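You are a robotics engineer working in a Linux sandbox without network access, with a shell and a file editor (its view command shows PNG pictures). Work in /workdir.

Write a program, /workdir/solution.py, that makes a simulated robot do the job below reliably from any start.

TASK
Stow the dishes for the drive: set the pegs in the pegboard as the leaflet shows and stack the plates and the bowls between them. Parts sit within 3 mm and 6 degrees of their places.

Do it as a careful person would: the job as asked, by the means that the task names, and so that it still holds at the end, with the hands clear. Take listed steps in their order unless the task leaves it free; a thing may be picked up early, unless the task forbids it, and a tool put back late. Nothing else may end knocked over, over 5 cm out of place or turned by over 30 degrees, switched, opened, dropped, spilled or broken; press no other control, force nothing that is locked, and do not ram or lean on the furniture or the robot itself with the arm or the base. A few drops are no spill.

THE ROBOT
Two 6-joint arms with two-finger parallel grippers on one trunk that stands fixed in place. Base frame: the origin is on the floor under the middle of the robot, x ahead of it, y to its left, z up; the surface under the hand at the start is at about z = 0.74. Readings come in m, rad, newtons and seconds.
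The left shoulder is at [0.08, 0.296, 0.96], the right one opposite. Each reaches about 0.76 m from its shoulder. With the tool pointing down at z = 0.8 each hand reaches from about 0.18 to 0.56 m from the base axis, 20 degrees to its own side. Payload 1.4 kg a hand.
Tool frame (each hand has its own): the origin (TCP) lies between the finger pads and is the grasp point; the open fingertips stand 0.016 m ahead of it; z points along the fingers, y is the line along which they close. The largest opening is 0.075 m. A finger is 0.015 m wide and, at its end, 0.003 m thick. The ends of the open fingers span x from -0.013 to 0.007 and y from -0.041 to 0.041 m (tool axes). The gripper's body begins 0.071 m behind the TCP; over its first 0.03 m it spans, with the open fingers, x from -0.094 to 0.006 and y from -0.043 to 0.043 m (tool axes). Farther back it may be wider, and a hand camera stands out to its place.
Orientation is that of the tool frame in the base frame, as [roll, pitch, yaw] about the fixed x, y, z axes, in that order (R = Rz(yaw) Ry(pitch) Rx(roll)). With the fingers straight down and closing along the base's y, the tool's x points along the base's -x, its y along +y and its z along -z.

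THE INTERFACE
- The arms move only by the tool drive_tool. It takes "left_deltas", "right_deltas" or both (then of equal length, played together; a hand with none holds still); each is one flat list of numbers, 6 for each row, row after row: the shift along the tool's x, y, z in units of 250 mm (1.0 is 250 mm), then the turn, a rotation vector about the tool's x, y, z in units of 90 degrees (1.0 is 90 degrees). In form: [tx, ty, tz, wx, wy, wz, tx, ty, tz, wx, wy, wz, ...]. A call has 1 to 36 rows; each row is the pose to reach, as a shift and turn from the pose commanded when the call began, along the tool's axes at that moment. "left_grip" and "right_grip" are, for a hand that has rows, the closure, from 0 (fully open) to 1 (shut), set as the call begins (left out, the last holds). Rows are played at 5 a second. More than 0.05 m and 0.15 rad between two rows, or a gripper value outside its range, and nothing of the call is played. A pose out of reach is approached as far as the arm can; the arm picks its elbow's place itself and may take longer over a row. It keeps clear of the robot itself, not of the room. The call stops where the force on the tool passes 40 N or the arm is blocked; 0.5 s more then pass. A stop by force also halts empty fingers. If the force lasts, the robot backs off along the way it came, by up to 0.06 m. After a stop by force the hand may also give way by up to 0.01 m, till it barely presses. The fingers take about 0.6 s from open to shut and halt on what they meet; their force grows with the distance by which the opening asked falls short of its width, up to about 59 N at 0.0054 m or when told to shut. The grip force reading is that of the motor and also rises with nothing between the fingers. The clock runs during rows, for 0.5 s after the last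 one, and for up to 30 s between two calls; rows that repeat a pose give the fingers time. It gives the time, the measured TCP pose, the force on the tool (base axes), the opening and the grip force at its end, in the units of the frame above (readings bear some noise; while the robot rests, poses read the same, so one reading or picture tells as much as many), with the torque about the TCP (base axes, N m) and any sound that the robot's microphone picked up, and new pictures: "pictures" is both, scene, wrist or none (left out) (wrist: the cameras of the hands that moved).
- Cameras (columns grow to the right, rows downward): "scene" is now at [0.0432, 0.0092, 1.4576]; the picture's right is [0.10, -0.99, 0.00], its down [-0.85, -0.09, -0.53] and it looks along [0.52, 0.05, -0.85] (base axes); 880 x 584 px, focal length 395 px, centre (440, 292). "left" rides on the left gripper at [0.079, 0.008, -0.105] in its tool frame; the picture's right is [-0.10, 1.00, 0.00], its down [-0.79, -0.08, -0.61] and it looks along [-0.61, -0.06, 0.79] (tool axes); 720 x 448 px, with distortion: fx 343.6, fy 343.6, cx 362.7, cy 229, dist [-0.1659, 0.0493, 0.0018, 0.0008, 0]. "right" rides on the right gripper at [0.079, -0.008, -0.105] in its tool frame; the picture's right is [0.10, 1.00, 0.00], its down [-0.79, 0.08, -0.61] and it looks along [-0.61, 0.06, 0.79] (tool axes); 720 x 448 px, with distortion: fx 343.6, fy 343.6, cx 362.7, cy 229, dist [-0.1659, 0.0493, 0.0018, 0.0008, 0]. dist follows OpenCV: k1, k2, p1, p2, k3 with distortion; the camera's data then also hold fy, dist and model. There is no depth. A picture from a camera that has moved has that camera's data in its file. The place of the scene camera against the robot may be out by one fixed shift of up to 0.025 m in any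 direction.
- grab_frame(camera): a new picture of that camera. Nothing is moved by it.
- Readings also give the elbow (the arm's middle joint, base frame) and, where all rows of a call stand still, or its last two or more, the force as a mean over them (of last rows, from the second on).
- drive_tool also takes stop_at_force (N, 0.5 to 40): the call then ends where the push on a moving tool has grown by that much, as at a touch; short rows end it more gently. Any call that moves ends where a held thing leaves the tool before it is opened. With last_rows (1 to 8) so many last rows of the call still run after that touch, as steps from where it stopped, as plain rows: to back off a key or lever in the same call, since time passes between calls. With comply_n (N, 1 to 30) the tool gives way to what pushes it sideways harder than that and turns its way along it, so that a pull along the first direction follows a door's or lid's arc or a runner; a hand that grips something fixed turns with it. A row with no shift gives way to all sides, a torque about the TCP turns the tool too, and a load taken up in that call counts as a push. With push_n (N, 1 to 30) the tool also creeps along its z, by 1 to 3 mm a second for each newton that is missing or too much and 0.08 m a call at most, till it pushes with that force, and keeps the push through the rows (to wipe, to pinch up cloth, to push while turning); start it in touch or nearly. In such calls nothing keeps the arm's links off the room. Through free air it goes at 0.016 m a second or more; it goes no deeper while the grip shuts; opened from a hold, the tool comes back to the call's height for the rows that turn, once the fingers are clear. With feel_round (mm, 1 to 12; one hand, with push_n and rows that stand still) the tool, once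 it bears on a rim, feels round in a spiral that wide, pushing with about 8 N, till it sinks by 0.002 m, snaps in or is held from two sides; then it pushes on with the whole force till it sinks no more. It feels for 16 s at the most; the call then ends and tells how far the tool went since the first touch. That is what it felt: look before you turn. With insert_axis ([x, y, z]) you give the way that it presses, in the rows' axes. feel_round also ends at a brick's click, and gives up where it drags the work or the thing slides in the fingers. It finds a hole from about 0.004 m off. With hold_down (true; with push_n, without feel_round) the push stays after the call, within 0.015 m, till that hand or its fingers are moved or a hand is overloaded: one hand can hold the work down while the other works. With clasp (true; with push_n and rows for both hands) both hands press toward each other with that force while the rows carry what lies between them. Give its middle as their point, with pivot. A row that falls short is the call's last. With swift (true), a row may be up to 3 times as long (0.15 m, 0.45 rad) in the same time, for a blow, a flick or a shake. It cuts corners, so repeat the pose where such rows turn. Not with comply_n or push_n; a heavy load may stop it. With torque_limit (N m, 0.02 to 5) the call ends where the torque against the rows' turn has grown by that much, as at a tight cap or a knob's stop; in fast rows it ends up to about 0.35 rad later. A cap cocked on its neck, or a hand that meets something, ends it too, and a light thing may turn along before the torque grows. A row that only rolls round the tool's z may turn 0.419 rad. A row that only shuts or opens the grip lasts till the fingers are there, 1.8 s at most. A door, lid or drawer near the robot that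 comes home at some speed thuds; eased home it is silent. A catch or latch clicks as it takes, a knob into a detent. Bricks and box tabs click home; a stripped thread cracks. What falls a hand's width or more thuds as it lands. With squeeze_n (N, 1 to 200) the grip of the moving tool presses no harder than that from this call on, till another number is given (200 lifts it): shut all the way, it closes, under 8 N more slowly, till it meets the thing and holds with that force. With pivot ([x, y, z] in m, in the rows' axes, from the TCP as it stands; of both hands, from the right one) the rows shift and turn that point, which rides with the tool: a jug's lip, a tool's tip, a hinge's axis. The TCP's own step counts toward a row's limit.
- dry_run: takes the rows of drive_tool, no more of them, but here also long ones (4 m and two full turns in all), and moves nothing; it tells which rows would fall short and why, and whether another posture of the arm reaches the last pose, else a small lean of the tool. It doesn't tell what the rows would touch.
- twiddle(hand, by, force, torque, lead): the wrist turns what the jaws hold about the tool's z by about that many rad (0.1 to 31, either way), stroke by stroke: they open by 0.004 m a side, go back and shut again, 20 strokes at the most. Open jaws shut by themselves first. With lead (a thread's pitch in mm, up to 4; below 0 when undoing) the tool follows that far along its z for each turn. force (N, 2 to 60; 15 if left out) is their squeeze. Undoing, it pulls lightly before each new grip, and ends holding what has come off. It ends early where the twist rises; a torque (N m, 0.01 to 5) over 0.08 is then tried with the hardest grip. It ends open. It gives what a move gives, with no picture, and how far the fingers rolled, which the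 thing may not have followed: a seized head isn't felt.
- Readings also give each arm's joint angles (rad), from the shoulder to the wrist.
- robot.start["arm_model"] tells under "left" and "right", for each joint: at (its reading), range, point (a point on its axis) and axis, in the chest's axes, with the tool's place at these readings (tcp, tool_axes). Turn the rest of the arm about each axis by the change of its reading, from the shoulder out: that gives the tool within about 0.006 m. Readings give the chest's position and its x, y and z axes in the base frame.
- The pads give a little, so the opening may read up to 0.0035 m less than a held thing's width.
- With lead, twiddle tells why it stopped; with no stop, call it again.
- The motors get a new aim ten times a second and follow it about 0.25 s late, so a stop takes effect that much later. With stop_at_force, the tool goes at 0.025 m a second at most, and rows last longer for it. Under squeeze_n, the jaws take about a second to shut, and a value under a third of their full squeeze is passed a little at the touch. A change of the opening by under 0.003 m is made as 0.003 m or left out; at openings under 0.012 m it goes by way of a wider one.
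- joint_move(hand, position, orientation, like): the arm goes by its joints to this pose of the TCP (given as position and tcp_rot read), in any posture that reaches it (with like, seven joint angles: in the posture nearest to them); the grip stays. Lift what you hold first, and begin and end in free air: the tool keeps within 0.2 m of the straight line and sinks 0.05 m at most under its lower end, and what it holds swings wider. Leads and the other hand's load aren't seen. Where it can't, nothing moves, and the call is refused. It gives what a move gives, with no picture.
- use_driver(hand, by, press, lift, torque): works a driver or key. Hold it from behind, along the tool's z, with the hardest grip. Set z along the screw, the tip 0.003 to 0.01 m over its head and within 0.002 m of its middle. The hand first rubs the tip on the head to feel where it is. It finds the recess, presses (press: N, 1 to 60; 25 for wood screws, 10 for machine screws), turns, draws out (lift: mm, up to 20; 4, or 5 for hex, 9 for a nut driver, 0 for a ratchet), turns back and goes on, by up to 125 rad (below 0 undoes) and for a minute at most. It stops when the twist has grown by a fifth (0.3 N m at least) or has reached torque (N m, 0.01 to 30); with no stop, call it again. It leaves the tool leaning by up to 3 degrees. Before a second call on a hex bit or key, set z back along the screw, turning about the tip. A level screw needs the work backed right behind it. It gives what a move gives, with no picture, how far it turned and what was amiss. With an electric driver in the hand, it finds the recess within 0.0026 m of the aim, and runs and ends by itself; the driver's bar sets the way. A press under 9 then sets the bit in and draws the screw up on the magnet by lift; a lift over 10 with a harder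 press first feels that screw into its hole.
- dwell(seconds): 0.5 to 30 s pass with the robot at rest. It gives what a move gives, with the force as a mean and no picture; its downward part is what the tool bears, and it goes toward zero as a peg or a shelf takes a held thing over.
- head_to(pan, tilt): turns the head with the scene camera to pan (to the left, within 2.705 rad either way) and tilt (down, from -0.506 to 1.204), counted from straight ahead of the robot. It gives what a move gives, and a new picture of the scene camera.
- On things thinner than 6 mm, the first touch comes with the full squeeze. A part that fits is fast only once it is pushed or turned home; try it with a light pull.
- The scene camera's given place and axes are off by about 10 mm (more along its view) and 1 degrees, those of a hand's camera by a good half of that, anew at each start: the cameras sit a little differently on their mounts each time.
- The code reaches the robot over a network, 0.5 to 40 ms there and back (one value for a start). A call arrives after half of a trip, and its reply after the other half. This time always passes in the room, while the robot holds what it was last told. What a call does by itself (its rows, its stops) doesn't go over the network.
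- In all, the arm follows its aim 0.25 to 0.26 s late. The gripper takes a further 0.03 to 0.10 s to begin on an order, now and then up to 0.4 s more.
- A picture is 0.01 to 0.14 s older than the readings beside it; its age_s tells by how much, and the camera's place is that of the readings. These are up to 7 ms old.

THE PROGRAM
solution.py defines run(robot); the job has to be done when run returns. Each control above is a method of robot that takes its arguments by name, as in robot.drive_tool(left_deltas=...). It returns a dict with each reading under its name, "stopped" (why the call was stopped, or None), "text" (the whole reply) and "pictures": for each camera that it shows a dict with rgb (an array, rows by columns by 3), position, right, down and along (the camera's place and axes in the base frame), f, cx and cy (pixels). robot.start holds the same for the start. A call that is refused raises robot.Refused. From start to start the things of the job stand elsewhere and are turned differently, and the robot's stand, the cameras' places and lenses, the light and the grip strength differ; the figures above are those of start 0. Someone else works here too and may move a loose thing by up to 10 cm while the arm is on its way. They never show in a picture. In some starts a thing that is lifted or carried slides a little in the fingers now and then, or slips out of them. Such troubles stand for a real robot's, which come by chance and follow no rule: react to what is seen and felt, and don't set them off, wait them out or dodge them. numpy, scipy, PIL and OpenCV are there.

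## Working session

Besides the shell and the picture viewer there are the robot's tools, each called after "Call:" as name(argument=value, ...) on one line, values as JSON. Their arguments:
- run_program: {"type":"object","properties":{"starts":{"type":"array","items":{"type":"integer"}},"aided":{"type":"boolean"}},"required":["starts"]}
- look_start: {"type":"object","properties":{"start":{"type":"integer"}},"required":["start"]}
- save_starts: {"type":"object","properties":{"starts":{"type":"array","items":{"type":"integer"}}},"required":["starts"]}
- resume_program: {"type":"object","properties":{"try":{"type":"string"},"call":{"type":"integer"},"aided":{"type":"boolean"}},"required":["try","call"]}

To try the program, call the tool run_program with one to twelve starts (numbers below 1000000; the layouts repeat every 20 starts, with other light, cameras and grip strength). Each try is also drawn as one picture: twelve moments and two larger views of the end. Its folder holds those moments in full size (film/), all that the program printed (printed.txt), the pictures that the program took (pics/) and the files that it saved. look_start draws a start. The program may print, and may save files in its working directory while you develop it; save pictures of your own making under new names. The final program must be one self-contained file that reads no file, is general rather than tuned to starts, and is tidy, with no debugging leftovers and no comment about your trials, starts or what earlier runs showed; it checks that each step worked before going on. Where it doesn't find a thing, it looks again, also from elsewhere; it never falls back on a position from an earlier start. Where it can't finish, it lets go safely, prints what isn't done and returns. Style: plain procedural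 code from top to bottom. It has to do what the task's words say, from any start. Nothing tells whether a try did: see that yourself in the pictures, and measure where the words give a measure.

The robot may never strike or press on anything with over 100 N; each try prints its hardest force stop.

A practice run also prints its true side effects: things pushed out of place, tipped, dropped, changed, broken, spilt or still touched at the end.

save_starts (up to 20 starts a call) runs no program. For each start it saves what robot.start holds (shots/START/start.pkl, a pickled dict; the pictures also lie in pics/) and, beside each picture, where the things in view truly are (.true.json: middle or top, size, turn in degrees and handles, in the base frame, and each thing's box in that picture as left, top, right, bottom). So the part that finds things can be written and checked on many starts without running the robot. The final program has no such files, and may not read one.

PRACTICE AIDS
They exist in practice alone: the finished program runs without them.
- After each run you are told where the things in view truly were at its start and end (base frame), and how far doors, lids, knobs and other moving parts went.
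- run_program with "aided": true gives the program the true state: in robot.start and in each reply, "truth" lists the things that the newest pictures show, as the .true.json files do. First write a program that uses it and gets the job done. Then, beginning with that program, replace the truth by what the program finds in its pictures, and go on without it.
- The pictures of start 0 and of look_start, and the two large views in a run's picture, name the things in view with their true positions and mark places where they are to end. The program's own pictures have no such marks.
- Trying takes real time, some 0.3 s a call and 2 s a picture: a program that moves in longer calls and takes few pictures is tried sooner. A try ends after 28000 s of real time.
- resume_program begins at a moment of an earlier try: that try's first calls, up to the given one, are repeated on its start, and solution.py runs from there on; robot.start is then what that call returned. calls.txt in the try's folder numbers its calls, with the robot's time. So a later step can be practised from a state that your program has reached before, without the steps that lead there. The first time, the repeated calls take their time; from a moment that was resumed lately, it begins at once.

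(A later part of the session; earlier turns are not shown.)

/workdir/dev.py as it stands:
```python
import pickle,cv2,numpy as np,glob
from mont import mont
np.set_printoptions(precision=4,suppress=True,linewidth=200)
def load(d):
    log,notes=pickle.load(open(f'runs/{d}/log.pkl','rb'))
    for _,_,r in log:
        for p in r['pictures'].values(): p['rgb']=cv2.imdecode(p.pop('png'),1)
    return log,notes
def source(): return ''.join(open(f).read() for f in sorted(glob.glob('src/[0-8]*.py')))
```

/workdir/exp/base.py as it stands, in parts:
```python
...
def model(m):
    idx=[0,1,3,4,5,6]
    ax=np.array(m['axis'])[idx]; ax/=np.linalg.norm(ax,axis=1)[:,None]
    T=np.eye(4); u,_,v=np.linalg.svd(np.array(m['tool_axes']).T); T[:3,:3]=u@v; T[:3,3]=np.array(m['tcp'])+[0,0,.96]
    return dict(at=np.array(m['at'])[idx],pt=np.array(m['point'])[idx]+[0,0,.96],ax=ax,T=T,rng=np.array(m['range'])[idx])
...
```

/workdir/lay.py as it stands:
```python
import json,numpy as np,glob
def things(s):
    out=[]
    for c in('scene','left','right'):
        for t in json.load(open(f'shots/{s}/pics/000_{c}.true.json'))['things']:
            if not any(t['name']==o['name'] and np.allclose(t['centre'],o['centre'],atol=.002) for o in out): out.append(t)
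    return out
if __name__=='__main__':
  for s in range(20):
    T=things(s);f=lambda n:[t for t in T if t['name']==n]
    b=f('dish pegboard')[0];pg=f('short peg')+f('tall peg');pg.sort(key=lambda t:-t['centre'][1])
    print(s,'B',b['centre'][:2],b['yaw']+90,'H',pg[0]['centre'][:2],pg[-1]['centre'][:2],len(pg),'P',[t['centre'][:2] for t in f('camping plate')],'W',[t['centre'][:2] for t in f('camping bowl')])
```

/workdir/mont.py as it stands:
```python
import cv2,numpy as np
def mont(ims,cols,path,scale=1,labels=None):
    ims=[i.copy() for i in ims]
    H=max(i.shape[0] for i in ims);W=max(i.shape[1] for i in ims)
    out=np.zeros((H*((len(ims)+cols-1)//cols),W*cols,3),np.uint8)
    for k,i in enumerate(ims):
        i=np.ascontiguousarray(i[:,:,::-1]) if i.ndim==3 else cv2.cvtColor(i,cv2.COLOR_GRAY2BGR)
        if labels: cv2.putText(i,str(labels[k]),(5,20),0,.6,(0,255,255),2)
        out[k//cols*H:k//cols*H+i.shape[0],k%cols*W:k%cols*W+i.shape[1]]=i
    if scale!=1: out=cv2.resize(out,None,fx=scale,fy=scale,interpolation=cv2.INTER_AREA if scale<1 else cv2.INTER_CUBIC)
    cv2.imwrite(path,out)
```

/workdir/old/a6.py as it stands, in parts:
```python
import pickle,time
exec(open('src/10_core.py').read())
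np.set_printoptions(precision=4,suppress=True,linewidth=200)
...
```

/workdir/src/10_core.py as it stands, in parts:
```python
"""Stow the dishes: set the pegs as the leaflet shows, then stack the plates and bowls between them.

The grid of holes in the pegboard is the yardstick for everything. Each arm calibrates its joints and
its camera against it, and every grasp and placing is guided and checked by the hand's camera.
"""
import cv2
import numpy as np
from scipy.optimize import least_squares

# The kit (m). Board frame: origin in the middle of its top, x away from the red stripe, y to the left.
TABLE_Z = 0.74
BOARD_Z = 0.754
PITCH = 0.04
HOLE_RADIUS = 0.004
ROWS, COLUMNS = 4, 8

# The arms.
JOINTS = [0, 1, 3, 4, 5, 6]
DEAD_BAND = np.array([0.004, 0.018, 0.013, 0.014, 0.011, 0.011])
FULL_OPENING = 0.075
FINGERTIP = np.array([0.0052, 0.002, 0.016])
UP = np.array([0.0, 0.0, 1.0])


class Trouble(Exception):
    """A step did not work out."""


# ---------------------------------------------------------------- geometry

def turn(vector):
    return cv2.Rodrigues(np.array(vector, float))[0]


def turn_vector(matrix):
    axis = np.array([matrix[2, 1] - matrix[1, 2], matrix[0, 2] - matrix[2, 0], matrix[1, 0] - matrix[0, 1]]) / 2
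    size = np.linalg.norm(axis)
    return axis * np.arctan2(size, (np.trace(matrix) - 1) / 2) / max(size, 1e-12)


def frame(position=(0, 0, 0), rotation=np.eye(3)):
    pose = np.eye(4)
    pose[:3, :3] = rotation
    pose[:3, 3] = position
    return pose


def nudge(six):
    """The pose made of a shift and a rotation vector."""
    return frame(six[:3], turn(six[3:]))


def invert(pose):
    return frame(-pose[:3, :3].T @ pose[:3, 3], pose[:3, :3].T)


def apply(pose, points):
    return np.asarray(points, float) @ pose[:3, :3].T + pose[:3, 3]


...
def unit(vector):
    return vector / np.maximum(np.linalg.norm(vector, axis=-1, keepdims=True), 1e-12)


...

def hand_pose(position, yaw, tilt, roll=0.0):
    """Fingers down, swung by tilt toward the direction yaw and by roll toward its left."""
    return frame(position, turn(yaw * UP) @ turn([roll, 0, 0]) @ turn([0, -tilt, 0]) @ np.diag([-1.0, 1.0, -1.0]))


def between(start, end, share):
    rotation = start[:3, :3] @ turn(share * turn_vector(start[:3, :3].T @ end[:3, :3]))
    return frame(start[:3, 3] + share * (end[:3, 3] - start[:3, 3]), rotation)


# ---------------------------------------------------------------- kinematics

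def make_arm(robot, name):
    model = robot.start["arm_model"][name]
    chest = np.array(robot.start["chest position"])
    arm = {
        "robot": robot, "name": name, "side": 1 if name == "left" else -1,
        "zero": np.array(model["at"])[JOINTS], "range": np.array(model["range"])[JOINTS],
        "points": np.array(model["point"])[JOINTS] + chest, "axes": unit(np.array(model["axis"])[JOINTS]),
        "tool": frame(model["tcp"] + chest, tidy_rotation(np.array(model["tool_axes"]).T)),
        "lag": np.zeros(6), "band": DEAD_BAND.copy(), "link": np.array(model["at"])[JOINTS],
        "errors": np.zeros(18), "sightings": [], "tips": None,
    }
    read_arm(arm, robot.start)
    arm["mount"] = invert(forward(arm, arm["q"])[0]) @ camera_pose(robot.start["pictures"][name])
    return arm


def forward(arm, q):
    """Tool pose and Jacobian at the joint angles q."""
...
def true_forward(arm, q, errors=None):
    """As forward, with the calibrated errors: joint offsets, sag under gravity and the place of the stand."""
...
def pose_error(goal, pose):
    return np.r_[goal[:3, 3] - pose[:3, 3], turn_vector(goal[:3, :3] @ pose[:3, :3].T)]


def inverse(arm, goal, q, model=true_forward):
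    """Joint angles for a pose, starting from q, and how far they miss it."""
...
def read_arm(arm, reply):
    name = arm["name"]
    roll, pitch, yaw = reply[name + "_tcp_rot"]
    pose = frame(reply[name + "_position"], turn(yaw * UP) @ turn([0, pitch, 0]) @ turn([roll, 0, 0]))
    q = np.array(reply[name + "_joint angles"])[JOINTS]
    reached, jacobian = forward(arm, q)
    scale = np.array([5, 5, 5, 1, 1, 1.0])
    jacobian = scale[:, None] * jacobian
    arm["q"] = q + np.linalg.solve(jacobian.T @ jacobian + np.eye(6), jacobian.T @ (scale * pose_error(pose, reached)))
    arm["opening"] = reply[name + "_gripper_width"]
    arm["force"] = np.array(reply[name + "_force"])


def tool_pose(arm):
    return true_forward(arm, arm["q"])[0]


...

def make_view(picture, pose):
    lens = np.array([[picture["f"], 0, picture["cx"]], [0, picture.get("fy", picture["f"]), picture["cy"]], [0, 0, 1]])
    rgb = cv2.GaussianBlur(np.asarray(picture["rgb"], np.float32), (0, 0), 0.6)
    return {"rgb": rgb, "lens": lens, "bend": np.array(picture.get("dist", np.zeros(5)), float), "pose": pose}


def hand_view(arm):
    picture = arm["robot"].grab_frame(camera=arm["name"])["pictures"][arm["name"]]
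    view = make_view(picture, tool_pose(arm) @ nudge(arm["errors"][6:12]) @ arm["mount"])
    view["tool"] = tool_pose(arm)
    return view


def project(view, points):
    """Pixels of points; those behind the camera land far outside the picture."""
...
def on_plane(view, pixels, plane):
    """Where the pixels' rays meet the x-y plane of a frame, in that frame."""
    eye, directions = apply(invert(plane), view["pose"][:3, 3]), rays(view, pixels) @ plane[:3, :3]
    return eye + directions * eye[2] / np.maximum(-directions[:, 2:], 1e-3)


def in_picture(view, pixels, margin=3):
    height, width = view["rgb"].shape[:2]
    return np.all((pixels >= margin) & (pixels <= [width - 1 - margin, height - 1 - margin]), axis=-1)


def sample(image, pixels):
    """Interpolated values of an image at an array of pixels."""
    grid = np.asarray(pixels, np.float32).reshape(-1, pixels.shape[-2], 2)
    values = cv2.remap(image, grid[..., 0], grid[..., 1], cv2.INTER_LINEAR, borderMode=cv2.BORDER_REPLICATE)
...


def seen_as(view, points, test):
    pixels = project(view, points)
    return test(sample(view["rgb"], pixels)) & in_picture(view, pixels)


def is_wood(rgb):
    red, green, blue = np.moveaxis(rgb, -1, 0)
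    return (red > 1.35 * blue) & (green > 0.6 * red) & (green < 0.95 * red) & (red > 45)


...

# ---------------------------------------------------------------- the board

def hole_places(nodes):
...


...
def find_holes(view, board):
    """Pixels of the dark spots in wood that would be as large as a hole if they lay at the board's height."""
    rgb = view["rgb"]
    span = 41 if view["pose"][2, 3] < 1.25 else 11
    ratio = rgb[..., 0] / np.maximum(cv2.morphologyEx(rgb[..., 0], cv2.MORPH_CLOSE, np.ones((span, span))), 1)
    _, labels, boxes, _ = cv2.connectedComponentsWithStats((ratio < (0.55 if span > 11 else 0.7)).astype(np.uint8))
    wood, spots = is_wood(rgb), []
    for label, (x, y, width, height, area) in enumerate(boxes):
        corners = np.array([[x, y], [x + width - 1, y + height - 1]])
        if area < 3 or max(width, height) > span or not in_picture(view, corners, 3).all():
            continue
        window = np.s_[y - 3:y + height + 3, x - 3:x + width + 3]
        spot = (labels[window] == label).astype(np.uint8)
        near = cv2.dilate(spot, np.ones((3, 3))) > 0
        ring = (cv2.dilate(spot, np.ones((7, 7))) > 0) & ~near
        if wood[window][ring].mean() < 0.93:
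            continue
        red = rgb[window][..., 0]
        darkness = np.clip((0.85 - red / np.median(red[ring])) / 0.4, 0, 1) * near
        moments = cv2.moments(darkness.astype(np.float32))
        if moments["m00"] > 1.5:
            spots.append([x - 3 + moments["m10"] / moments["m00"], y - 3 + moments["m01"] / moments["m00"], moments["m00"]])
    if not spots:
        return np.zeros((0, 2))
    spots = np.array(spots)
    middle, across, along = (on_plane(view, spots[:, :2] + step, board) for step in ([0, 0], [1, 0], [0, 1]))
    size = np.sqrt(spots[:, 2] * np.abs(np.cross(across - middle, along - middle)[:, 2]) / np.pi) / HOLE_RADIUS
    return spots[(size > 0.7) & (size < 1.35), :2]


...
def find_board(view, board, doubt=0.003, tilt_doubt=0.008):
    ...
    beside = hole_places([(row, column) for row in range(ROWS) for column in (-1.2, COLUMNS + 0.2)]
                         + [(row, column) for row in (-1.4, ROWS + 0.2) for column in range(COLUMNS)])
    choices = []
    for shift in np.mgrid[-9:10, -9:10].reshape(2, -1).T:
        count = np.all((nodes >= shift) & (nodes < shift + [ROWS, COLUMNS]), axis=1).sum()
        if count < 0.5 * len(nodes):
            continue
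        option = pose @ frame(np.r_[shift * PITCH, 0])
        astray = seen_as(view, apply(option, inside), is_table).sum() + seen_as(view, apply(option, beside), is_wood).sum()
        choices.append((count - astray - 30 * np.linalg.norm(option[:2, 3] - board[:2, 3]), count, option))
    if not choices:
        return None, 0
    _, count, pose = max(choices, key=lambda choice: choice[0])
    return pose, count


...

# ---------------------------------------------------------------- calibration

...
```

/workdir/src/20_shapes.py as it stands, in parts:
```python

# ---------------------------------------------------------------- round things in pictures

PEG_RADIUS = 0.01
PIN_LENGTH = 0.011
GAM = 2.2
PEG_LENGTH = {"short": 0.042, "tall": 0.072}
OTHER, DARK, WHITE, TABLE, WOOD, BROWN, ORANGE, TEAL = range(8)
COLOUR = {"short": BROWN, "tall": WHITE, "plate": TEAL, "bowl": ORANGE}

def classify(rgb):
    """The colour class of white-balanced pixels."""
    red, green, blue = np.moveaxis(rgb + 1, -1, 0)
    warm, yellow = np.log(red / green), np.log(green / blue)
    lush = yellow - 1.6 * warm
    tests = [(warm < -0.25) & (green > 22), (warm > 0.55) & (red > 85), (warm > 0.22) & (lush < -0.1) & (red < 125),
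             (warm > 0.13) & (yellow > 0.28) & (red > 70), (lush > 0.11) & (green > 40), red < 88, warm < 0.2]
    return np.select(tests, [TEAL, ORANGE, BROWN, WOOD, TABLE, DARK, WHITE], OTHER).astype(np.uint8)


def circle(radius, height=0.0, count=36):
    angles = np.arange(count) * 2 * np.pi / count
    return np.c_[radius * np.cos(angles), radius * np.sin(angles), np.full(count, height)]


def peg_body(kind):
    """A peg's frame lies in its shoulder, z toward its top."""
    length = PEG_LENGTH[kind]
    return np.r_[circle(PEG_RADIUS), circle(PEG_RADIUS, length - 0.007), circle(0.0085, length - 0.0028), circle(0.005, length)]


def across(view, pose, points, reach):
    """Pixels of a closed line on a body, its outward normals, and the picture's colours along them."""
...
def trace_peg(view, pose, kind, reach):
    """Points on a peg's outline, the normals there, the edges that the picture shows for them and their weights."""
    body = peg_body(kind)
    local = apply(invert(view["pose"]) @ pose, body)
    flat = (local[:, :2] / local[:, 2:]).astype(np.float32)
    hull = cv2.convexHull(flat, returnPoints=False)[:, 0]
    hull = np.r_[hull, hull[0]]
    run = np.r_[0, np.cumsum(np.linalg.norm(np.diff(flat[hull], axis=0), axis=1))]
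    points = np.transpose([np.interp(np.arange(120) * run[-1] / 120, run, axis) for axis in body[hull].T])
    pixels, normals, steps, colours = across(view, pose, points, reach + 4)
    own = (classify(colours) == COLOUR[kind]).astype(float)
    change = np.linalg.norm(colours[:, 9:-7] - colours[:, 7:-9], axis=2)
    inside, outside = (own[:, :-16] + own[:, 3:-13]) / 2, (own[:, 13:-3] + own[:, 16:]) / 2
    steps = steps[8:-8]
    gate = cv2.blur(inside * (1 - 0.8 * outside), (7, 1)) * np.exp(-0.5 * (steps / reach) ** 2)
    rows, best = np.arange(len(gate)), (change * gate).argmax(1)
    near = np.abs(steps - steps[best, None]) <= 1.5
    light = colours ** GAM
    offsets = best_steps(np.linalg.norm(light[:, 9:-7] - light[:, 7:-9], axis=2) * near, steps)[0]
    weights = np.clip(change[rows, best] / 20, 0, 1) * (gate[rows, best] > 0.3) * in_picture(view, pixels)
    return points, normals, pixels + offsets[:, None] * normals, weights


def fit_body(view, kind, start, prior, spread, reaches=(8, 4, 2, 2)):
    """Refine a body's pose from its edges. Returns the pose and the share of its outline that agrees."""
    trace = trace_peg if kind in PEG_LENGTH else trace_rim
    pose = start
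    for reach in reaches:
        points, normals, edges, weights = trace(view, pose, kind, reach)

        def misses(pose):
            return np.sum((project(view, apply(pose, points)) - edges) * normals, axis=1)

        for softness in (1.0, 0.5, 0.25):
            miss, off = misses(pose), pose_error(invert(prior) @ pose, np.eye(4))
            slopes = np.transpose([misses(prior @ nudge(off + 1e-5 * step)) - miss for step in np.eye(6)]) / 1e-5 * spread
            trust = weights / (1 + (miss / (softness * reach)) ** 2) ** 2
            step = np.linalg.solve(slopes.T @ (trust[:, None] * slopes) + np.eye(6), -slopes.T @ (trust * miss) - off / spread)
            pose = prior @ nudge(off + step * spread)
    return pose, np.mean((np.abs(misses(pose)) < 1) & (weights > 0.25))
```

```bash
cd /workdir && python3 - <<'E'
s=open('src/20_shapes.py').read()
s=s.replace("\nGAM = 2.2","").replace("colours ** GAM","colours ** 2").replace("circle(0.0085, length - 0.0028)","circle(0.0086, length - 0.0031)")
s=s.replace("PIN_LENGTH = 0.011","PIN_LENGTH = 0.011\nRIM = {\"plate\": (0.0715, 0.0295), \"bowl\": (0.050, 0.0475)}")
s=s.replace('''def fit_body(''','''def trace_rim(view, pose, kind, reach):
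    """As trace_peg, for the white line round a dish. A dish's frame lies in the middle of that line."""
    points = circle(RIM[kind][0], count=120)
    pixels, normals, steps, colours = across(view, pose, points, reach + 6)
    blue, own = colours.min(2), cv2.dilate((classify(colours) == COLOUR[kind]).astype(np.uint8), np.ones((1, 5)))
    ridge = cv2.blur(blue, (3, 1))[:, 12:-12] - np.maximum(blue[:, 4:-20], blue[:, 20:-4])
    steps = steps[12:-12]
    gate = np.maximum(own[:, 3:-21], 0.7 * own[:, 21:-3]) * np.exp(-0.5 * (steps / reach) ** 2)
    rows, best = np.arange(len(gate)), (ridge * gate).argmax(1)
    crest = np.clip(blue[:, 12:-12] - (blue[rows, best + 12] - 0.6 * ridge[rows, best])[:, None], 1e-6, None)
    crest *= np.abs(steps - steps[best, None]) <= 3
    offsets = crest @ steps / crest.sum(1)
    weights = np.clip((ridge * (gate > 0))[rows, best] / 30, 0, 1) * in_picture(view, pixels)
    return points, normals, pixels + offsets[:, None] * normals, weights


def fit_body(''')
open('src/20_shapes.py','w').write(s)
E
cat > a7.py <<'E'
from dev import *
exec(source())
import lay
V=pickle.load(open('tmp/views.pkl','rb'));ims=[]
for kind in('plate','bowl'):
    D=[];X=[];best=[]
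    for s in(0,1,11,13):
      for t in lay.things(s):
        if t['name']!='camping '+kind:continue
        P0=frame([*t['centre'][:2],.74+RIM[kind][1]]);got=0
        for s_,h,v,B in V:
            if s_!=s or h=='scene':continue
            if in_picture(v,project(v,apply(P0,circle(RIM[kind][0])))).mean()<.9 or np.linalg.norm(v['pose'][:3,3]-P0[:3,3])>.35:continue
            v={**v,'rgb':v['rgb'].astype(np.float32)}
            P,sc=fit_body(v,kind,P0,P0,np.array([.003,.003,.002,.01,.01,1e-4]))
            if sc<.6:continue
            pts,n,e,w=trace_rim(v,P,kind,2);D.append((len(X),{k:v[k] for k in('pose','lens','bend')},e[w>.4],pts[w>.4],n[w>.4]));got=1
            best.append((np.linalg.norm(v['pose'][:3,3]-P0[:3,3]),v,P,sc))
        if got:X.append(t['centre'][:2])
    def res(x):
        x=x/1000
        return np.concatenate([np.sum((project(v,unit(p)*x[0]+np.r_[np.array(X[i])+x[2+2*i:4+2*i],.74+x[1]])-e)*n,1) for i,v,e,p,n in D]+[x[2:]*1000])
    r=least_squares(res,np.r_[np.array(RIM[kind])*1000,np.zeros(2*len(X))],loss='soft_l1',f_scale=.3,max_nfev=15)
    print(kind,len(D),len(X),r.x[:2],np.median(np.abs(r.fun)),r.x[2:].reshape(-1,2).mean(0))
    best.sort(key=lambda b:b[0]);pickle.dump(best[:12],open(f'tmp/{kind}.pkl','wb'))
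    for _,v,P,sc in best[:3]:
        im=cv2.resize(np.clip(v['rgb']*1.3,0,255).astype(np.uint8),None,fx=2.5,fy=2.5,interpolation=cv2.INTER_CUBIC)
        pts,n,e,w=trace_rim(v,P,kind,2);px=project(v,apply(P,pts))
        for a,b,c in zip(px,e,w):
            cv2.circle(im,tuple(np.int32(a*2.5+1.25)),1,(0,255,0),-1)
            if c>.25: cv2.circle(im,tuple(np.int32(b*2.5+1.25)),1,(255,0,0),-1)
        c=np.int32(px.mean(0)*2.5);ims.append(im[max(c[1]-280,0):c[1]+280,max(c[0]-300,0):c[0]+300])
mont(ims,3,'tmp/a.png')
E
python3 a7.py; python3 kin.py | head -24; python3 -c "
import pickle;d=pickle.load(open('shots/0/start.pkl','rb'));print(d['arm_model']['left']['range'])"
```

```text
plate 9 4 [71.5316 30.2978] 0.13381548717959926 [ 1.2522 -0.1005]
bowl 8 3 [50.1469 47.7638] 0.16659083087452214 [-1.5387  0.3112]
[[-1.      0.      0.0001  0.281 ]
 [ 0.      1.     -0.      0.3   ]
 [-0.0001 -0.     -1.      1.0436]
 [ 0.      0.      0.      1.    ]]
[[0.06   0.3    0.9191]
 [0.08   0.2999 0.96  ]
 [0.08   0.3    1.224 ]
 [0.3249 0.2999 1.284 ]
 [0.3645 0.3    1.21  ]
 [0.325  0.3    1.1747]]
[[ 0.      0.     -1.    ]
 [ 0.      1.      0.    ]
 [ 0.      1.     -0.    ]
 [ 0.      1.     -0.    ]
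 [ 1.     -0.      0.    ]
 [-0.0001  0.      1.    ]]
[[-1.      0.      0.0001  0.281 ]
 [ 0.      1.      0.0001 -0.3001]
 [-0.0001  0.0001 -1.      1.0437]
 [ 0.      0.      0.      1.    ]]
[[ 0.06   -0.3     0.9191]
 [ 0.08   -0.3     0.96  ]
 [ 0.08   -0.3     1.224 ]
 [ 0.325  -0.3     1.284 ]
[[-2.58309, 3.01942], [-1.53589, 2.05949], [0.0, 0.0], [0.03491, 3.05433], [-1.53589, 1.53589], [0.03491, 3.10669], [-2.05949, 2.05949]]
```

View /workdir/tmp/a.png

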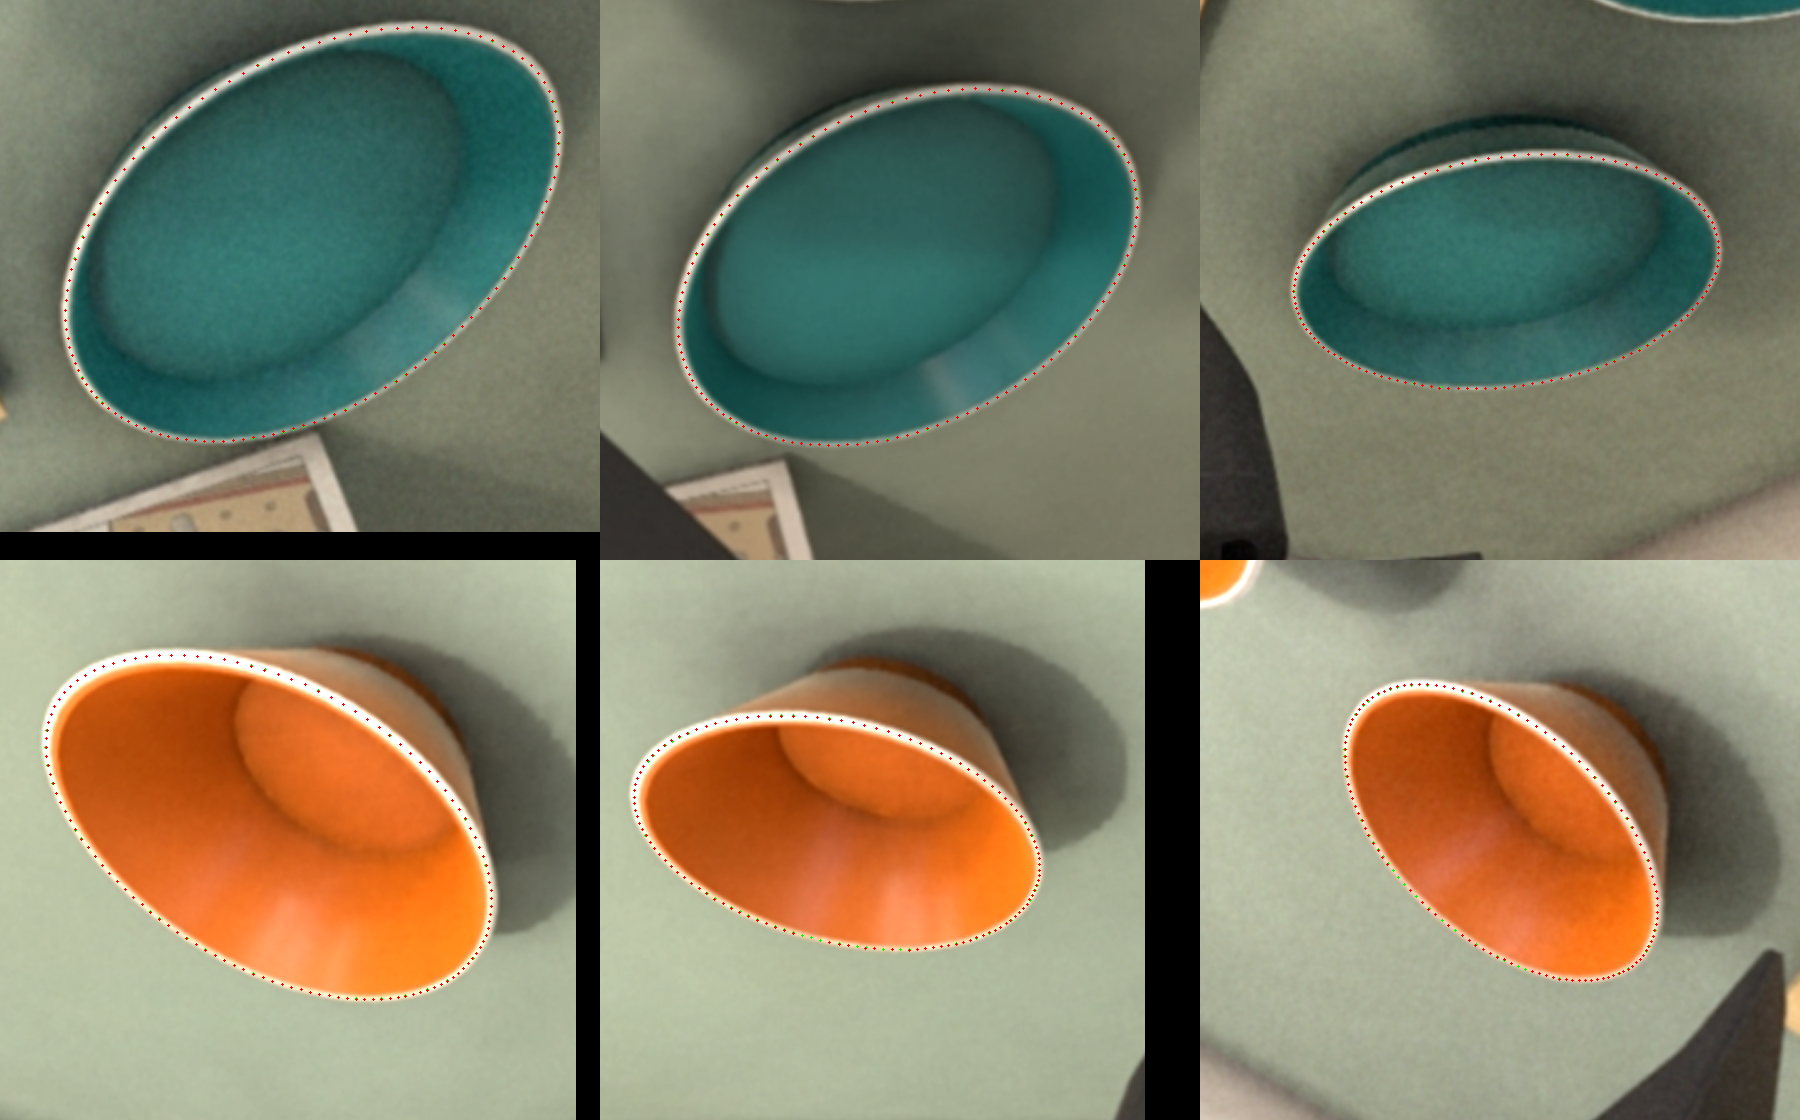

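```bash
cd /workdir && cat > a8.py <<'E'
from dev import *
exec(source())
def ring(kind,i,pts):
    _,v,P,sc=pickle.load(open(f'tmp/{kind}.pkl','rb'))[i]
    px=project(v,apply(P,circle(RIM[kind][0],count=120)));c=np.int32(px.mean(0)*2.5);o=np.array([max(c[0]-300,0),max(c[1]-280,0)])
    e=(np.array(pts)+o-1.25)/2.5
    f=lambda x:np.linalg.norm(on_plane(v,e,P@frame([0,0,x[1]/1000]))[:,:2],axis=1)*1000-x[0]
    r=least_squares(f,[40,-20]);print(kind,r.x,r.fun.round(1))
ring('plate',0,[(92,280),(130,355),(200,381),(300,358),(400,290),(460,190),(455,110),(400,60)])
ring('plate',1,np.array([(717,300),(760,365),(830,385),(930,362),(1020,295),(1057,200),(1020,120)])-[600,0])
ring('bowl',0,np.array([(236,720),(260,785),(320,835),(385,857),(440,845)])-[0,560])
ring('bowl',1,np.array([(780,735),(810,780),(870,810),(925,820),(965,805)])-[600,560])
ring('bowl',1,np.array([(830,665),(870,657),(930,668),(985,710)])-[600,560])
ring('plate',2,np.array([(1350,178),(1420,135),(1520,116),(1620,130)])-[1200,0])
E
python3 a8.py
```

```text
plate [ 58.677 -19.564] [-0.6 -0.4  0.6 -1.   0.2  0.6  0.1  0.5]
plate [ 57.1921 -17.86  ] [-2.1 -1.8 -0.2  0.1  0.8  0.5  2.8]
bowl [ 31.4446 -39.4622] [-0.6 -0.  -0.3  0.6  0.3]
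bowl [ 29.9502 -38.1843] [ 0.1 -0.2 -0.7  1.3 -0.4]
bowl [ 28.2066 -49.5384] [-0.5 -0.5  0.1  0.8]
plate [ 65.904  -21.2275] [-1.3  0.2  0.2  1. ]
```

```bash
cd /workdir && cp -r src old/src1 && python3 - <<'E'
s=open('src/10_core.py').read()
def cut(a,b): return s[s.index(a):s.index(b)]
H='# ---------------------------------------------------------------- '
geometry=cut(H+'geometry',H+'kinematics');kin=cut(H+'kinematics',H+'motion');cams=cut(H+'cameras',H+'the board');board=cut(H+'the board',H+'calibration');cal=s[s.index(H+'calibration'):]
import os
os.remove('src/10_core.py')
open('src/00_head.py','w').write('''"""Stow the dishes: set the pegs as the leaflet shows, then stack the plates and bowls between them.

The grid of holes in the pegboard is the yardstick for everything. Each arm calibrates its joints and
its camera against it, and every grasp and placing is guided and checked by the hand's camera.
"""
from itertools import permutations

import cv2
import numpy as np
from scipy.optimize import least_squares

# The kit (m). The board's frame lies in the middle of its top, x away from the red stripe, y to the left.
# A peg's frame lies in its shoulder and a dish's in the middle of its white rim, both with z upward.
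TABLE_Z = 0.74
BOARD_Z = 0.754
HOLDER_Z = 0.756
PITCH = 0.04
HOLE_RADIUS = 0.004
ROWS, COLUMNS = 4, 8
PEG_RADIUS = 0.01
PIN_LENGTH = 0.011
PEG_LENGTH = {"short": 0.042, "tall": 0.072}
DISH = {
    "plate": {"radius": 0.0715, "height": 0.0303, "slope": 0.53, "nesting": 0.0105, "count": 2},
    "bowl": {"radius": 0.0501, "height": 0.0478, "slope": 0.43, "nesting": 0.009, "count": 3},
}

# The leaflet: places as (row from the stripe, column from the right end).
PEG_NODES = {"short": [(3, 7), (3, 4), (0, 7), (0, 4)], "tall": [(3, 2), (2, 0), (1, 3), (0, 1)]}
STACK_NODE = {"plate": (1.5, 5.5), "bowl": (1.5, 1.5)}

# The arms.
JOINTS = [0, 1, 3, 4, 5, 6]
DEAD_BAND = np.array([0.0045, 0.021, 0.013, 0.013, 0.011, 0.011])
STIFFNESS = np.array([80.0, 80.0, 80.0, 10.0, 10.0, 10.0])
FULL_OPENING = 0.075
FINGERTIP = np.array([0.0052, 0.002, 0.016])

UP = np.array([0.0, 0.0, 1.0])
OTHER, DARK, WHITE, TABLE, WOOD, BROWN, ORANGE, TEAL = range(8)
COLOUR = {"short": BROWN, "tall": WHITE, "plate": TEAL, "bowl": ORANGE}
WOOD_RGB = np.array([170.0, 136.0, 89.0])


class Trouble(Exception):
    """A step did not work out."""


''')
geometry=geometry.replace('''def hand_pose(''','''def spin(angle):
    return frame(rotation=turn(angle * UP))


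def upright(pose, axis=UP):
    """The pose turned the shortest way until its z lies along the axis."""
    hinge = np.cross(pose[:3, 2], axis)
    return frame(pose[:3, 3], turn(unit(hinge) * np.arctan2(np.linalg.norm(hinge), pose[:3, 2] @ axis)) @ pose[:3, :3])


def lean(pose):
    return np.arccos(np.clip(pose[2, 2], -1, 1))


def apart(pose, other):
    return np.linalg.norm(pose[:2, 3] - other[:2, 3])


def circle(radius, height=0.0, count=36):
    angles = np.arange(count) * 2 * np.pi / count
    return np.c_[radius * np.cos(angles), radius * np.sin(angles), np.full(count, height)]


def hand_pose(''')
open('src/05_geometry.py','w').write(geometry)
kin=kin.replace('''"lag": np.zeros(6), "band": DEAD_BAND.copy(), "link": np.array(model["at"])[JOINTS],
        "errors": np.zeros(18), "sightings": [], "tips": None,
    }
''','''"lag": np.zeros(6), "band": DEAD_BAND.copy(), "errors": np.zeros(18), "sightings": [], "tips": None,
        "gains": np.ones(3), "held": None, "parked": False,
    }
    arm["range"] += [0.04, -0.04]
    arm["range"][2, 0] = 0.45
''').replace('''    arm["force"] = np.array(reply[name + "_force"])\n''','')
kin+='''def arm_base(arm):
    """The point on the arm's upright first axis at the shoulder's height."""
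    return np.r_[arm["points"][0, :2], arm["points"][1, 2]] + arm["errors"][15:18]


def azimuth(arm, pose):
    x, y = pose[:2, 3] - arm_base(arm)[:2]
    return np.arctan2(y, x)


def point_jacobian(arm, point):
    """Where a point of the tool is, and how it moves with each joint."""
    pose, jacobian = true_forward(arm, arm["q"])
    return apply(pose, point), jacobian[:3] + np.cross(jacobian[3:].T, pose[:3, :3] @ point).T


'''
open('src/10_kinematics.py','w').write(kin)
a=cams.index('def is_wood')
cams=cams[:cams.index('def seen_as')]+'''def classify(rgb):
    """The colour class of white-balanced pixels."""
    red, green, blue = np.moveaxis(rgb + 1, -1, 0)
    warm, yellow = np.log(red / green), np.log(green / blue)
    lush = yellow - 1.6 * warm
    tests = [(warm < -0.25) & (green > 22), (warm > 0.55) & (red > 85), (warm > 0.22) & (lush < -0.1) & (red < 125),
             (warm > 0.13) & (yellow > 0.28) & (red > 70), (lush > 0.11) & (green > 40), red < 88, warm < 0.2]
    return np.select(tests, [TEAL, ORANGE, BROWN, WOOD, TABLE, DARK, WHITE], OTHER).astype(np.uint8)


def classes_at(view, points):
    """The colour classes in which points show; OTHER outside the picture."""
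    pixels = project(view, points)
    inside = in_picture(view, pixels)
    columns, rows = np.moveaxis(np.round(pixels * inside[..., None]).astype(int), -1, 0)
    return np.where(inside, view["classes"][rows, columns], OTHER)


'''
cams=cams.replace('def make_view(picture, pose):','def make_view(picture, pose, gains):').replace('''np.asarray(picture["rgb"], np.float32), (0, 0), 0.6)
    return {"rgb": rgb, "lens": lens, "bend": np.array(picture.get("dist", np.zeros(5)), float), "pose": pose}''','''(picture["rgb"] * gains).astype(np.float32), (0, 0), 0.6)
    bend = np.array(picture.get("dist", np.zeros(5)), float)
    return {"rgb": rgb, "classes": classify(rgb), "lens": lens, "bend": bend, "pose": pose}''').replace('''    view = make_view(picture, tool_pose(arm) @ nudge(arm["errors"][6:12]) @ arm["mount"])
    view["tool"] = tool_pose(arm)
    return view
''','''    return make_view(picture, tool_pose(arm) @ nudge(arm["errors"][6:12]) @ arm["mount"], arm["gains"])
''')
open('src/20_cameras.py','w').write(cams)
board=board.replace('''    wood, spots = is_wood(rgb), []
''','''    wood = (rgb[..., 0] > np.maximum(1.35 * rgb[..., 2], 45)) & (np.abs(rgb[..., 1] / (rgb[..., 0] + 1) - 0.775) < 0.175)
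    spots = []
''').replace('''        astray = seen_as(view, apply(option, inside), is_table).sum() + seen_as(view, apply(option, beside), is_wood).sum()
''','''        astray = np.sum(classes_at(view, apply(option, inside)) == TABLE) + np.sum(classes_at(view, apply(option, beside)) == WOOD)
''')
board+='''def white_balance(view, board):
    """The gains that give the board's wood its usual colour."""
    pixels = project(view, apply(board, hole_places(np.mgrid[:ROWS - 1, :COLUMNS - 1].reshape(2, -1).T + 0.5)))
    colours = sample(view["rgb"], pixels)[in_picture(view, pixels)]
    return WOOD_RGB / np.median(colours[colours[:, 0] > 0.7 * np.percentile(colours[:, 0], 80)], axis=0)


def node_pose(board, node, height=0.0):
    return board @ frame(hole_places(node) + height * UP)


'''
open('src/25_board.py','w').write(board)
open('src/60_calibration.py','w').write(cal+'\n\n')
t=open('src/20_shapes.py').read();os.remove('src/20_shapes.py')
t=H+'pegs and dishes in pictures\n\n'+t[t.index('def peg_body'):].replace('''    """A peg's frame lies in its shoulder, z toward its top."""\n''','').replace('RIM[kind][0]','DISH[kind]["radius"]').replace(" A dish's frame lies in the middle of that line.","")
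open('src/30_shapes.py','w').write(t+'\n\n')
E
cat > src/15_motion.py <<'E'
# ---------------------------------------------------------------- motion

def play(arm, aims, rest=2, opening=None):
    """Send aims for the joints as rows. arm["lag"] keeps how far the joints trail their aims."""
    name, origin = arm["name"], invert(forward(arm, arm["q"] + arm["lag"])[0])
    rows = [np.eye(4)]
    for aim in aims:
        last, pose = rows[-1], origin @ forward(arm, aim)[0]
        gap = pose_error(pose, last)
        count = int(max(np.linalg.norm(gap[:3]) / 0.048, np.linalg.norm(gap[3:]) / 0.145)) + 1
        rows += [between(last, pose, (k + 1) / count) for k in range(count)]
    rows += [rows[-1]] * rest
    grip = {} if opening is None else {name + "_grip": float(1 - opening / FULL_OPENING)}
    arm["parked"] = False
    for first in range(1, len(rows), 36):
        part = [invert(rows[first - 1]) @ row for row in rows[first:first + 36]]
        deltas = [np.r_[row[:3, 3] / 0.25, turn_vector(row[:3, :3]) / (np.pi / 2)] for row in part]
        reply = arm["robot"].drive_tool(**{name + "_deltas": np.ravel(deltas).tolist()}, **grip)
        read_arm(arm, reply)
        if reply["stopped"] or "out of reach" in reply["text"]:
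            arm["lag"] = np.zeros(6)
            raise Trouble(f"the {name} arm was held up ({reply['stopped'] or 'out of reach'})")
    arm["lag"] = aims[-1] - arm["q"]


def drive(arm, path, rest=2, opening=None):
    """Follow joint angles, with each joint's aim led by the dead band of its friction, which is learnt on the way."""
    before = arm["lag"]
    aims, last, lag, run_up = [], arm["q"], before, np.zeros(6)
    for q in path:
        step = q - last
        moves = np.abs(step) > 0.0005
        run_up = np.where(moves & (step * run_up < 0), 0.0, run_up) + step
        lag = np.where(moves, arm["band"] * np.sign(step), lag)
        aims.append(q + lag)
        last = q
    play(arm, aims, rest, opening)
    way = np.sign(run_up)
    short = (last - arm["q"]) * way
    slid = (np.abs(run_up) > 0.01) & (np.abs(run_up) - short > 0.003) & (np.abs(short) < 0.025)
    turned = slid & (before * way < -0.9 * arm["band"])
    arm["band"] = np.clip(arm["band"] + turned * 0.15 * short, 0.6 * DEAD_BAND, 1.8 * DEAD_BAND)
    arm["lag"] = np.where(slid, arm["band"] * way, arm["lag"])


def swing(arm, start, end, share):
    """A pose between two others, on an arc round the arm's base."""
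    angles = azimuth(arm, start), azimuth(arm, end)
    axis = frame(arm_base(arm))
    ends = [spin(-angle) @ invert(axis) @ pose for angle, pose in zip(angles, (start, end))]
    return axis @ spin(angles[0] + share * (angles[1] - angles[0])) @ between(*ends, share)


def move(arm, *legs, rest=2, opening=None):
    """Go through legs of (pose, metres per row)."""
    q, pose, path = arm["q"], tool_pose(arm), []
    for goal, stride in legs:
        gap = pose_error(goal, pose)
        count = int(max(np.linalg.norm(gap[:3]) / stride, np.linalg.norm(gap[3:]) / (3.5 * stride))) + 1
        for k in range(count):
            q, miss = inverse(arm, swing(arm, pose, goal, (k + 1) / count), q)
            path.append(q)
        if miss > 0.02:
            raise Trouble(f"a pose is out of the {arm['name']} arm's reach")
        pose = goal
    drive(arm, path, rest, opening)


def settle(arm, point, target, within, tries=4, hold_height=False):
    """Creep with the shoulder and the wrist until a point of the tool is at the target.

    With hold_height the shoulder waits, and the turn of it that would take the point there is returned.
    """
    used = [1, 3, 4]
    for attempt in range(tries + 1):
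        place, jacobian = point_jacobian(arm, point)
        step = np.zeros(6)
        step[used] = np.linalg.solve(jacobian[:, used], target - place)
        moves = np.abs(step) * np.linalg.norm(jacobian, axis=0) > within * np.array([1, 1.5, 1, 1, 1, 1])
        moves[1] &= not hold_height
        if attempt == tries or not moves.any():
            return step[1]
        way = np.sign(step)
        lag = np.where(moves, way * np.maximum(arm["lag"] * way, 0.85 * arm["band"]), np.clip(arm["lag"], -arm["band"] / 2, arm["band"] / 2))
        play(arm, [arm["q"] + lag + moves * np.clip(step, -0.08, 0.08)])


def pressing_lag(arm, point, force):
    """How far the aims must lead for a point of the tool to push with a force."""
    torque = point_jacobian(arm, point)[1].T @ force
    return torque / STIFFNESS + arm["band"] * np.sign(torque) * [0, 1, 1, 0, 0, 0]


def set_fingers(arm, opening):
    play(arm, [arm["q"] + np.clip(arm["lag"], -arm["band"] / 2, arm["band"] / 2)], rest=4, opening=opening)


E
cat >> src/30_shapes.py <<'E'
def peg_scores(view, kind, feet, axes):
    """How well pegs with these shoulders and axes would fill patches of their colour, and no more."""
    feet, axes = np.broadcast_arrays(feet[:, None], axes[..., None, :])
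    sight = unit(feet + 0.02 * axes - view["pose"][:3, 3])
    side = unit(np.cross(axes, sight))
    along = np.cross(sight, side)

    def share(marks):
        run, wide, beyond = np.array(marks).T[..., None]
        points = feet + (0.003 + run * (PEG_LENGTH[kind] - 0.011)) * axes + PEG_RADIUS * (wide * side + beyond * along)
        return np.mean(classes_at(view, points) == COLOUR[kind], axis=1)

    runs = np.linspace(0, 1, 4)
    inside = [(run, wide, 0) for run in runs for wide in (-0.6, 0, 0.6)] + 3 * [(0, 0, -0.45), (1, 0, 0.55)]
    outside = [(run, wide, 0) for run in runs for wide in (-1.45, 1.45)] + 3 * [(0, 0, -1.4), (1, 0, 1.45)]
    return share(inside) - share(outside)


def dish_scores(view, kind, centres):
    """How well level dishes with their rims round these centres would fill patches of their colour, and no more."""
    def share(*radii):
        ring = np.concatenate([circle(radius * DISH[kind]["radius"], count=16) for radius in radii])
        return np.mean(classes_at(view, centres[:, None] + ring) == COLOUR[kind], axis=1)
    return share(0.4, 0.7, 0.88) - share(1.12, 1.3)


def find_upright(view, kind, middle, reach):
    """Poses of the upright things of a kind within reach of a point at their own height, the likeliest first."""
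    step = 0.002 if kind in PEG_LENGTH else 0.004
    places = middle + np.mgrid[-reach[0]:reach[0]:step, -reach[1]:reach[1]:step, :1].reshape(3, -1).T
    if kind in PEG_LENGTH:
        places = places[classes_at(view, places + PEG_LENGTH[kind] / 2 * UP) == COLOUR[kind]]
        scores, width = peg_scores(view, kind, places, UP), 2 * PEG_RADIUS
    else:
        places = places[np.any(classes_at(view, places[:, None] + circle(0.025, count=4)) == COLOUR[kind], axis=1)]
        scores, width = dish_scores(view, kind, places), 1.5 * DISH[kind]["radius"]
    found, reaches = [], (8, 4, 2, 2) if view["pose"][2, 3] < 1.25 else (3, 2, 1)
    while len(scores) and scores.max() > 0.4 and len(found) < 12:
        distance = np.linalg.norm(places - places[scores.argmax()], axis=1)
        guess = frame(places[(distance < width / 3) & (scores > scores.max() - 0.05)].mean(0))
        pose, agreement = fit_body(view, kind, guess, guess, np.array([0.01, 0.01, 0.002, 0.01, 0.01, 1e-4]), reaches)
        found.append((scores.max() + agreement, agreement, pose))
        scores[distance < width] = 0
    return [pose for _, agreement, pose in sorted(found, key=lambda find: -find[0]) if agreement > 0.35]


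E
cat > a9.py <<'E'
from dev import *
exec(source())
import lay,time
V=pickle.load(open('tmp/views.pkl','rb'));ims=[]
for s,h,v,B in V:
    if h!='scene':continue
    v['rgb']=v['rgb'].astype(np.float32);v['classes']=classify(v['rgb']);im=v['rgb'].astype(np.uint8);T=lay.things(s)
    for kind in COLOUR:
        z=HOLDER_Z if kind in PEG_LENGTH else TABLE_Z+DISH[kind]['height'];t0=time.time()
        F=find_upright(v,kind,np.r_[B[0,3]-.08,B[1,3],z],(.28,.52));tt=np.array([t['centre'][:2] for t in T if kind in t['name']])
        print(s,kind,len(F),round(time.time()-t0,2),[tuple(np.round(1000*(P[:2,3]-tt[np.linalg.norm(tt-P[:2,3],axis=1).argmin()])).astype(int).tolist()) for P in F])
    pal=np.array([[255,0,255],[40,40,40],[255,255,255],[100,160,100],[220,190,100],[110,50,0],[255,120,0],[0,160,160]],np.uint8)
    ims+=[im[130:400,150:730],pal[v['classes']][130:400,150:730]]
mont(ims,2,'tmp/a.png',1.4)
E
python3 a9.py
```

```text
0 short 4 0.2 [(0, 1), (-1, 1), (0, 2), (0, 1)]
0 tall 8 0.16 [(-1, 1), (1, 2), (0, 1), (-2, 1), (326, 165), (353, 46), (331, 142), (351, 175)]
0 plate 2 0.06 [(2, 1), (1, -1)]
0 bowl 3 0.06 [(-2, 2), (-4, 0), (-2, -1)]
1 short 4 0.14 [(0, 1), (-1, 1), (1, 1), (1, 1)]
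1 tall 9 0.16 [(-1, 1), (0, 2), (-1, 1), (-1, 1), (374, -124), (376, -56), (345, 15), (312, 10), (390, -127)]
1 plate 2 0.05 [(2, 1), (2, -1)]
1 bowl 3 0.06 [(-2, 1), (-3, 0), (-3, 0)]
11 short 5 0.14 [(1, 0), (-1, 1), (0, 1), (1, 1), (-131, 12)]
11 tall 8 0.16 [(0, 1), (0, 0), (0, 0), (0, 0), (339, -35), (361, -38), (382, -42), (333, 197)]
11 plate 2 0.06 [(0, -1), (1, 1)]
11 bowl 3 0.06 [(-1, 0), (-1, 1), (-1, 0)]
13 short 6 0.11 [(-1, 0), (0, 0), (-1, 0), (-1, 0), (161, -400), (7, -396)]
13 tall 8 0.15 [(1, 0), (0, 0), (0, 0), (0, 0), (323, 39), (90, -338), (304, 189), (316, -52)]
13 plate 2 0.06 [(-1, -1), (-1, 0)]
13 bowl 3 0.06 [(1, -1), (0, 1), (1, 0)]
```

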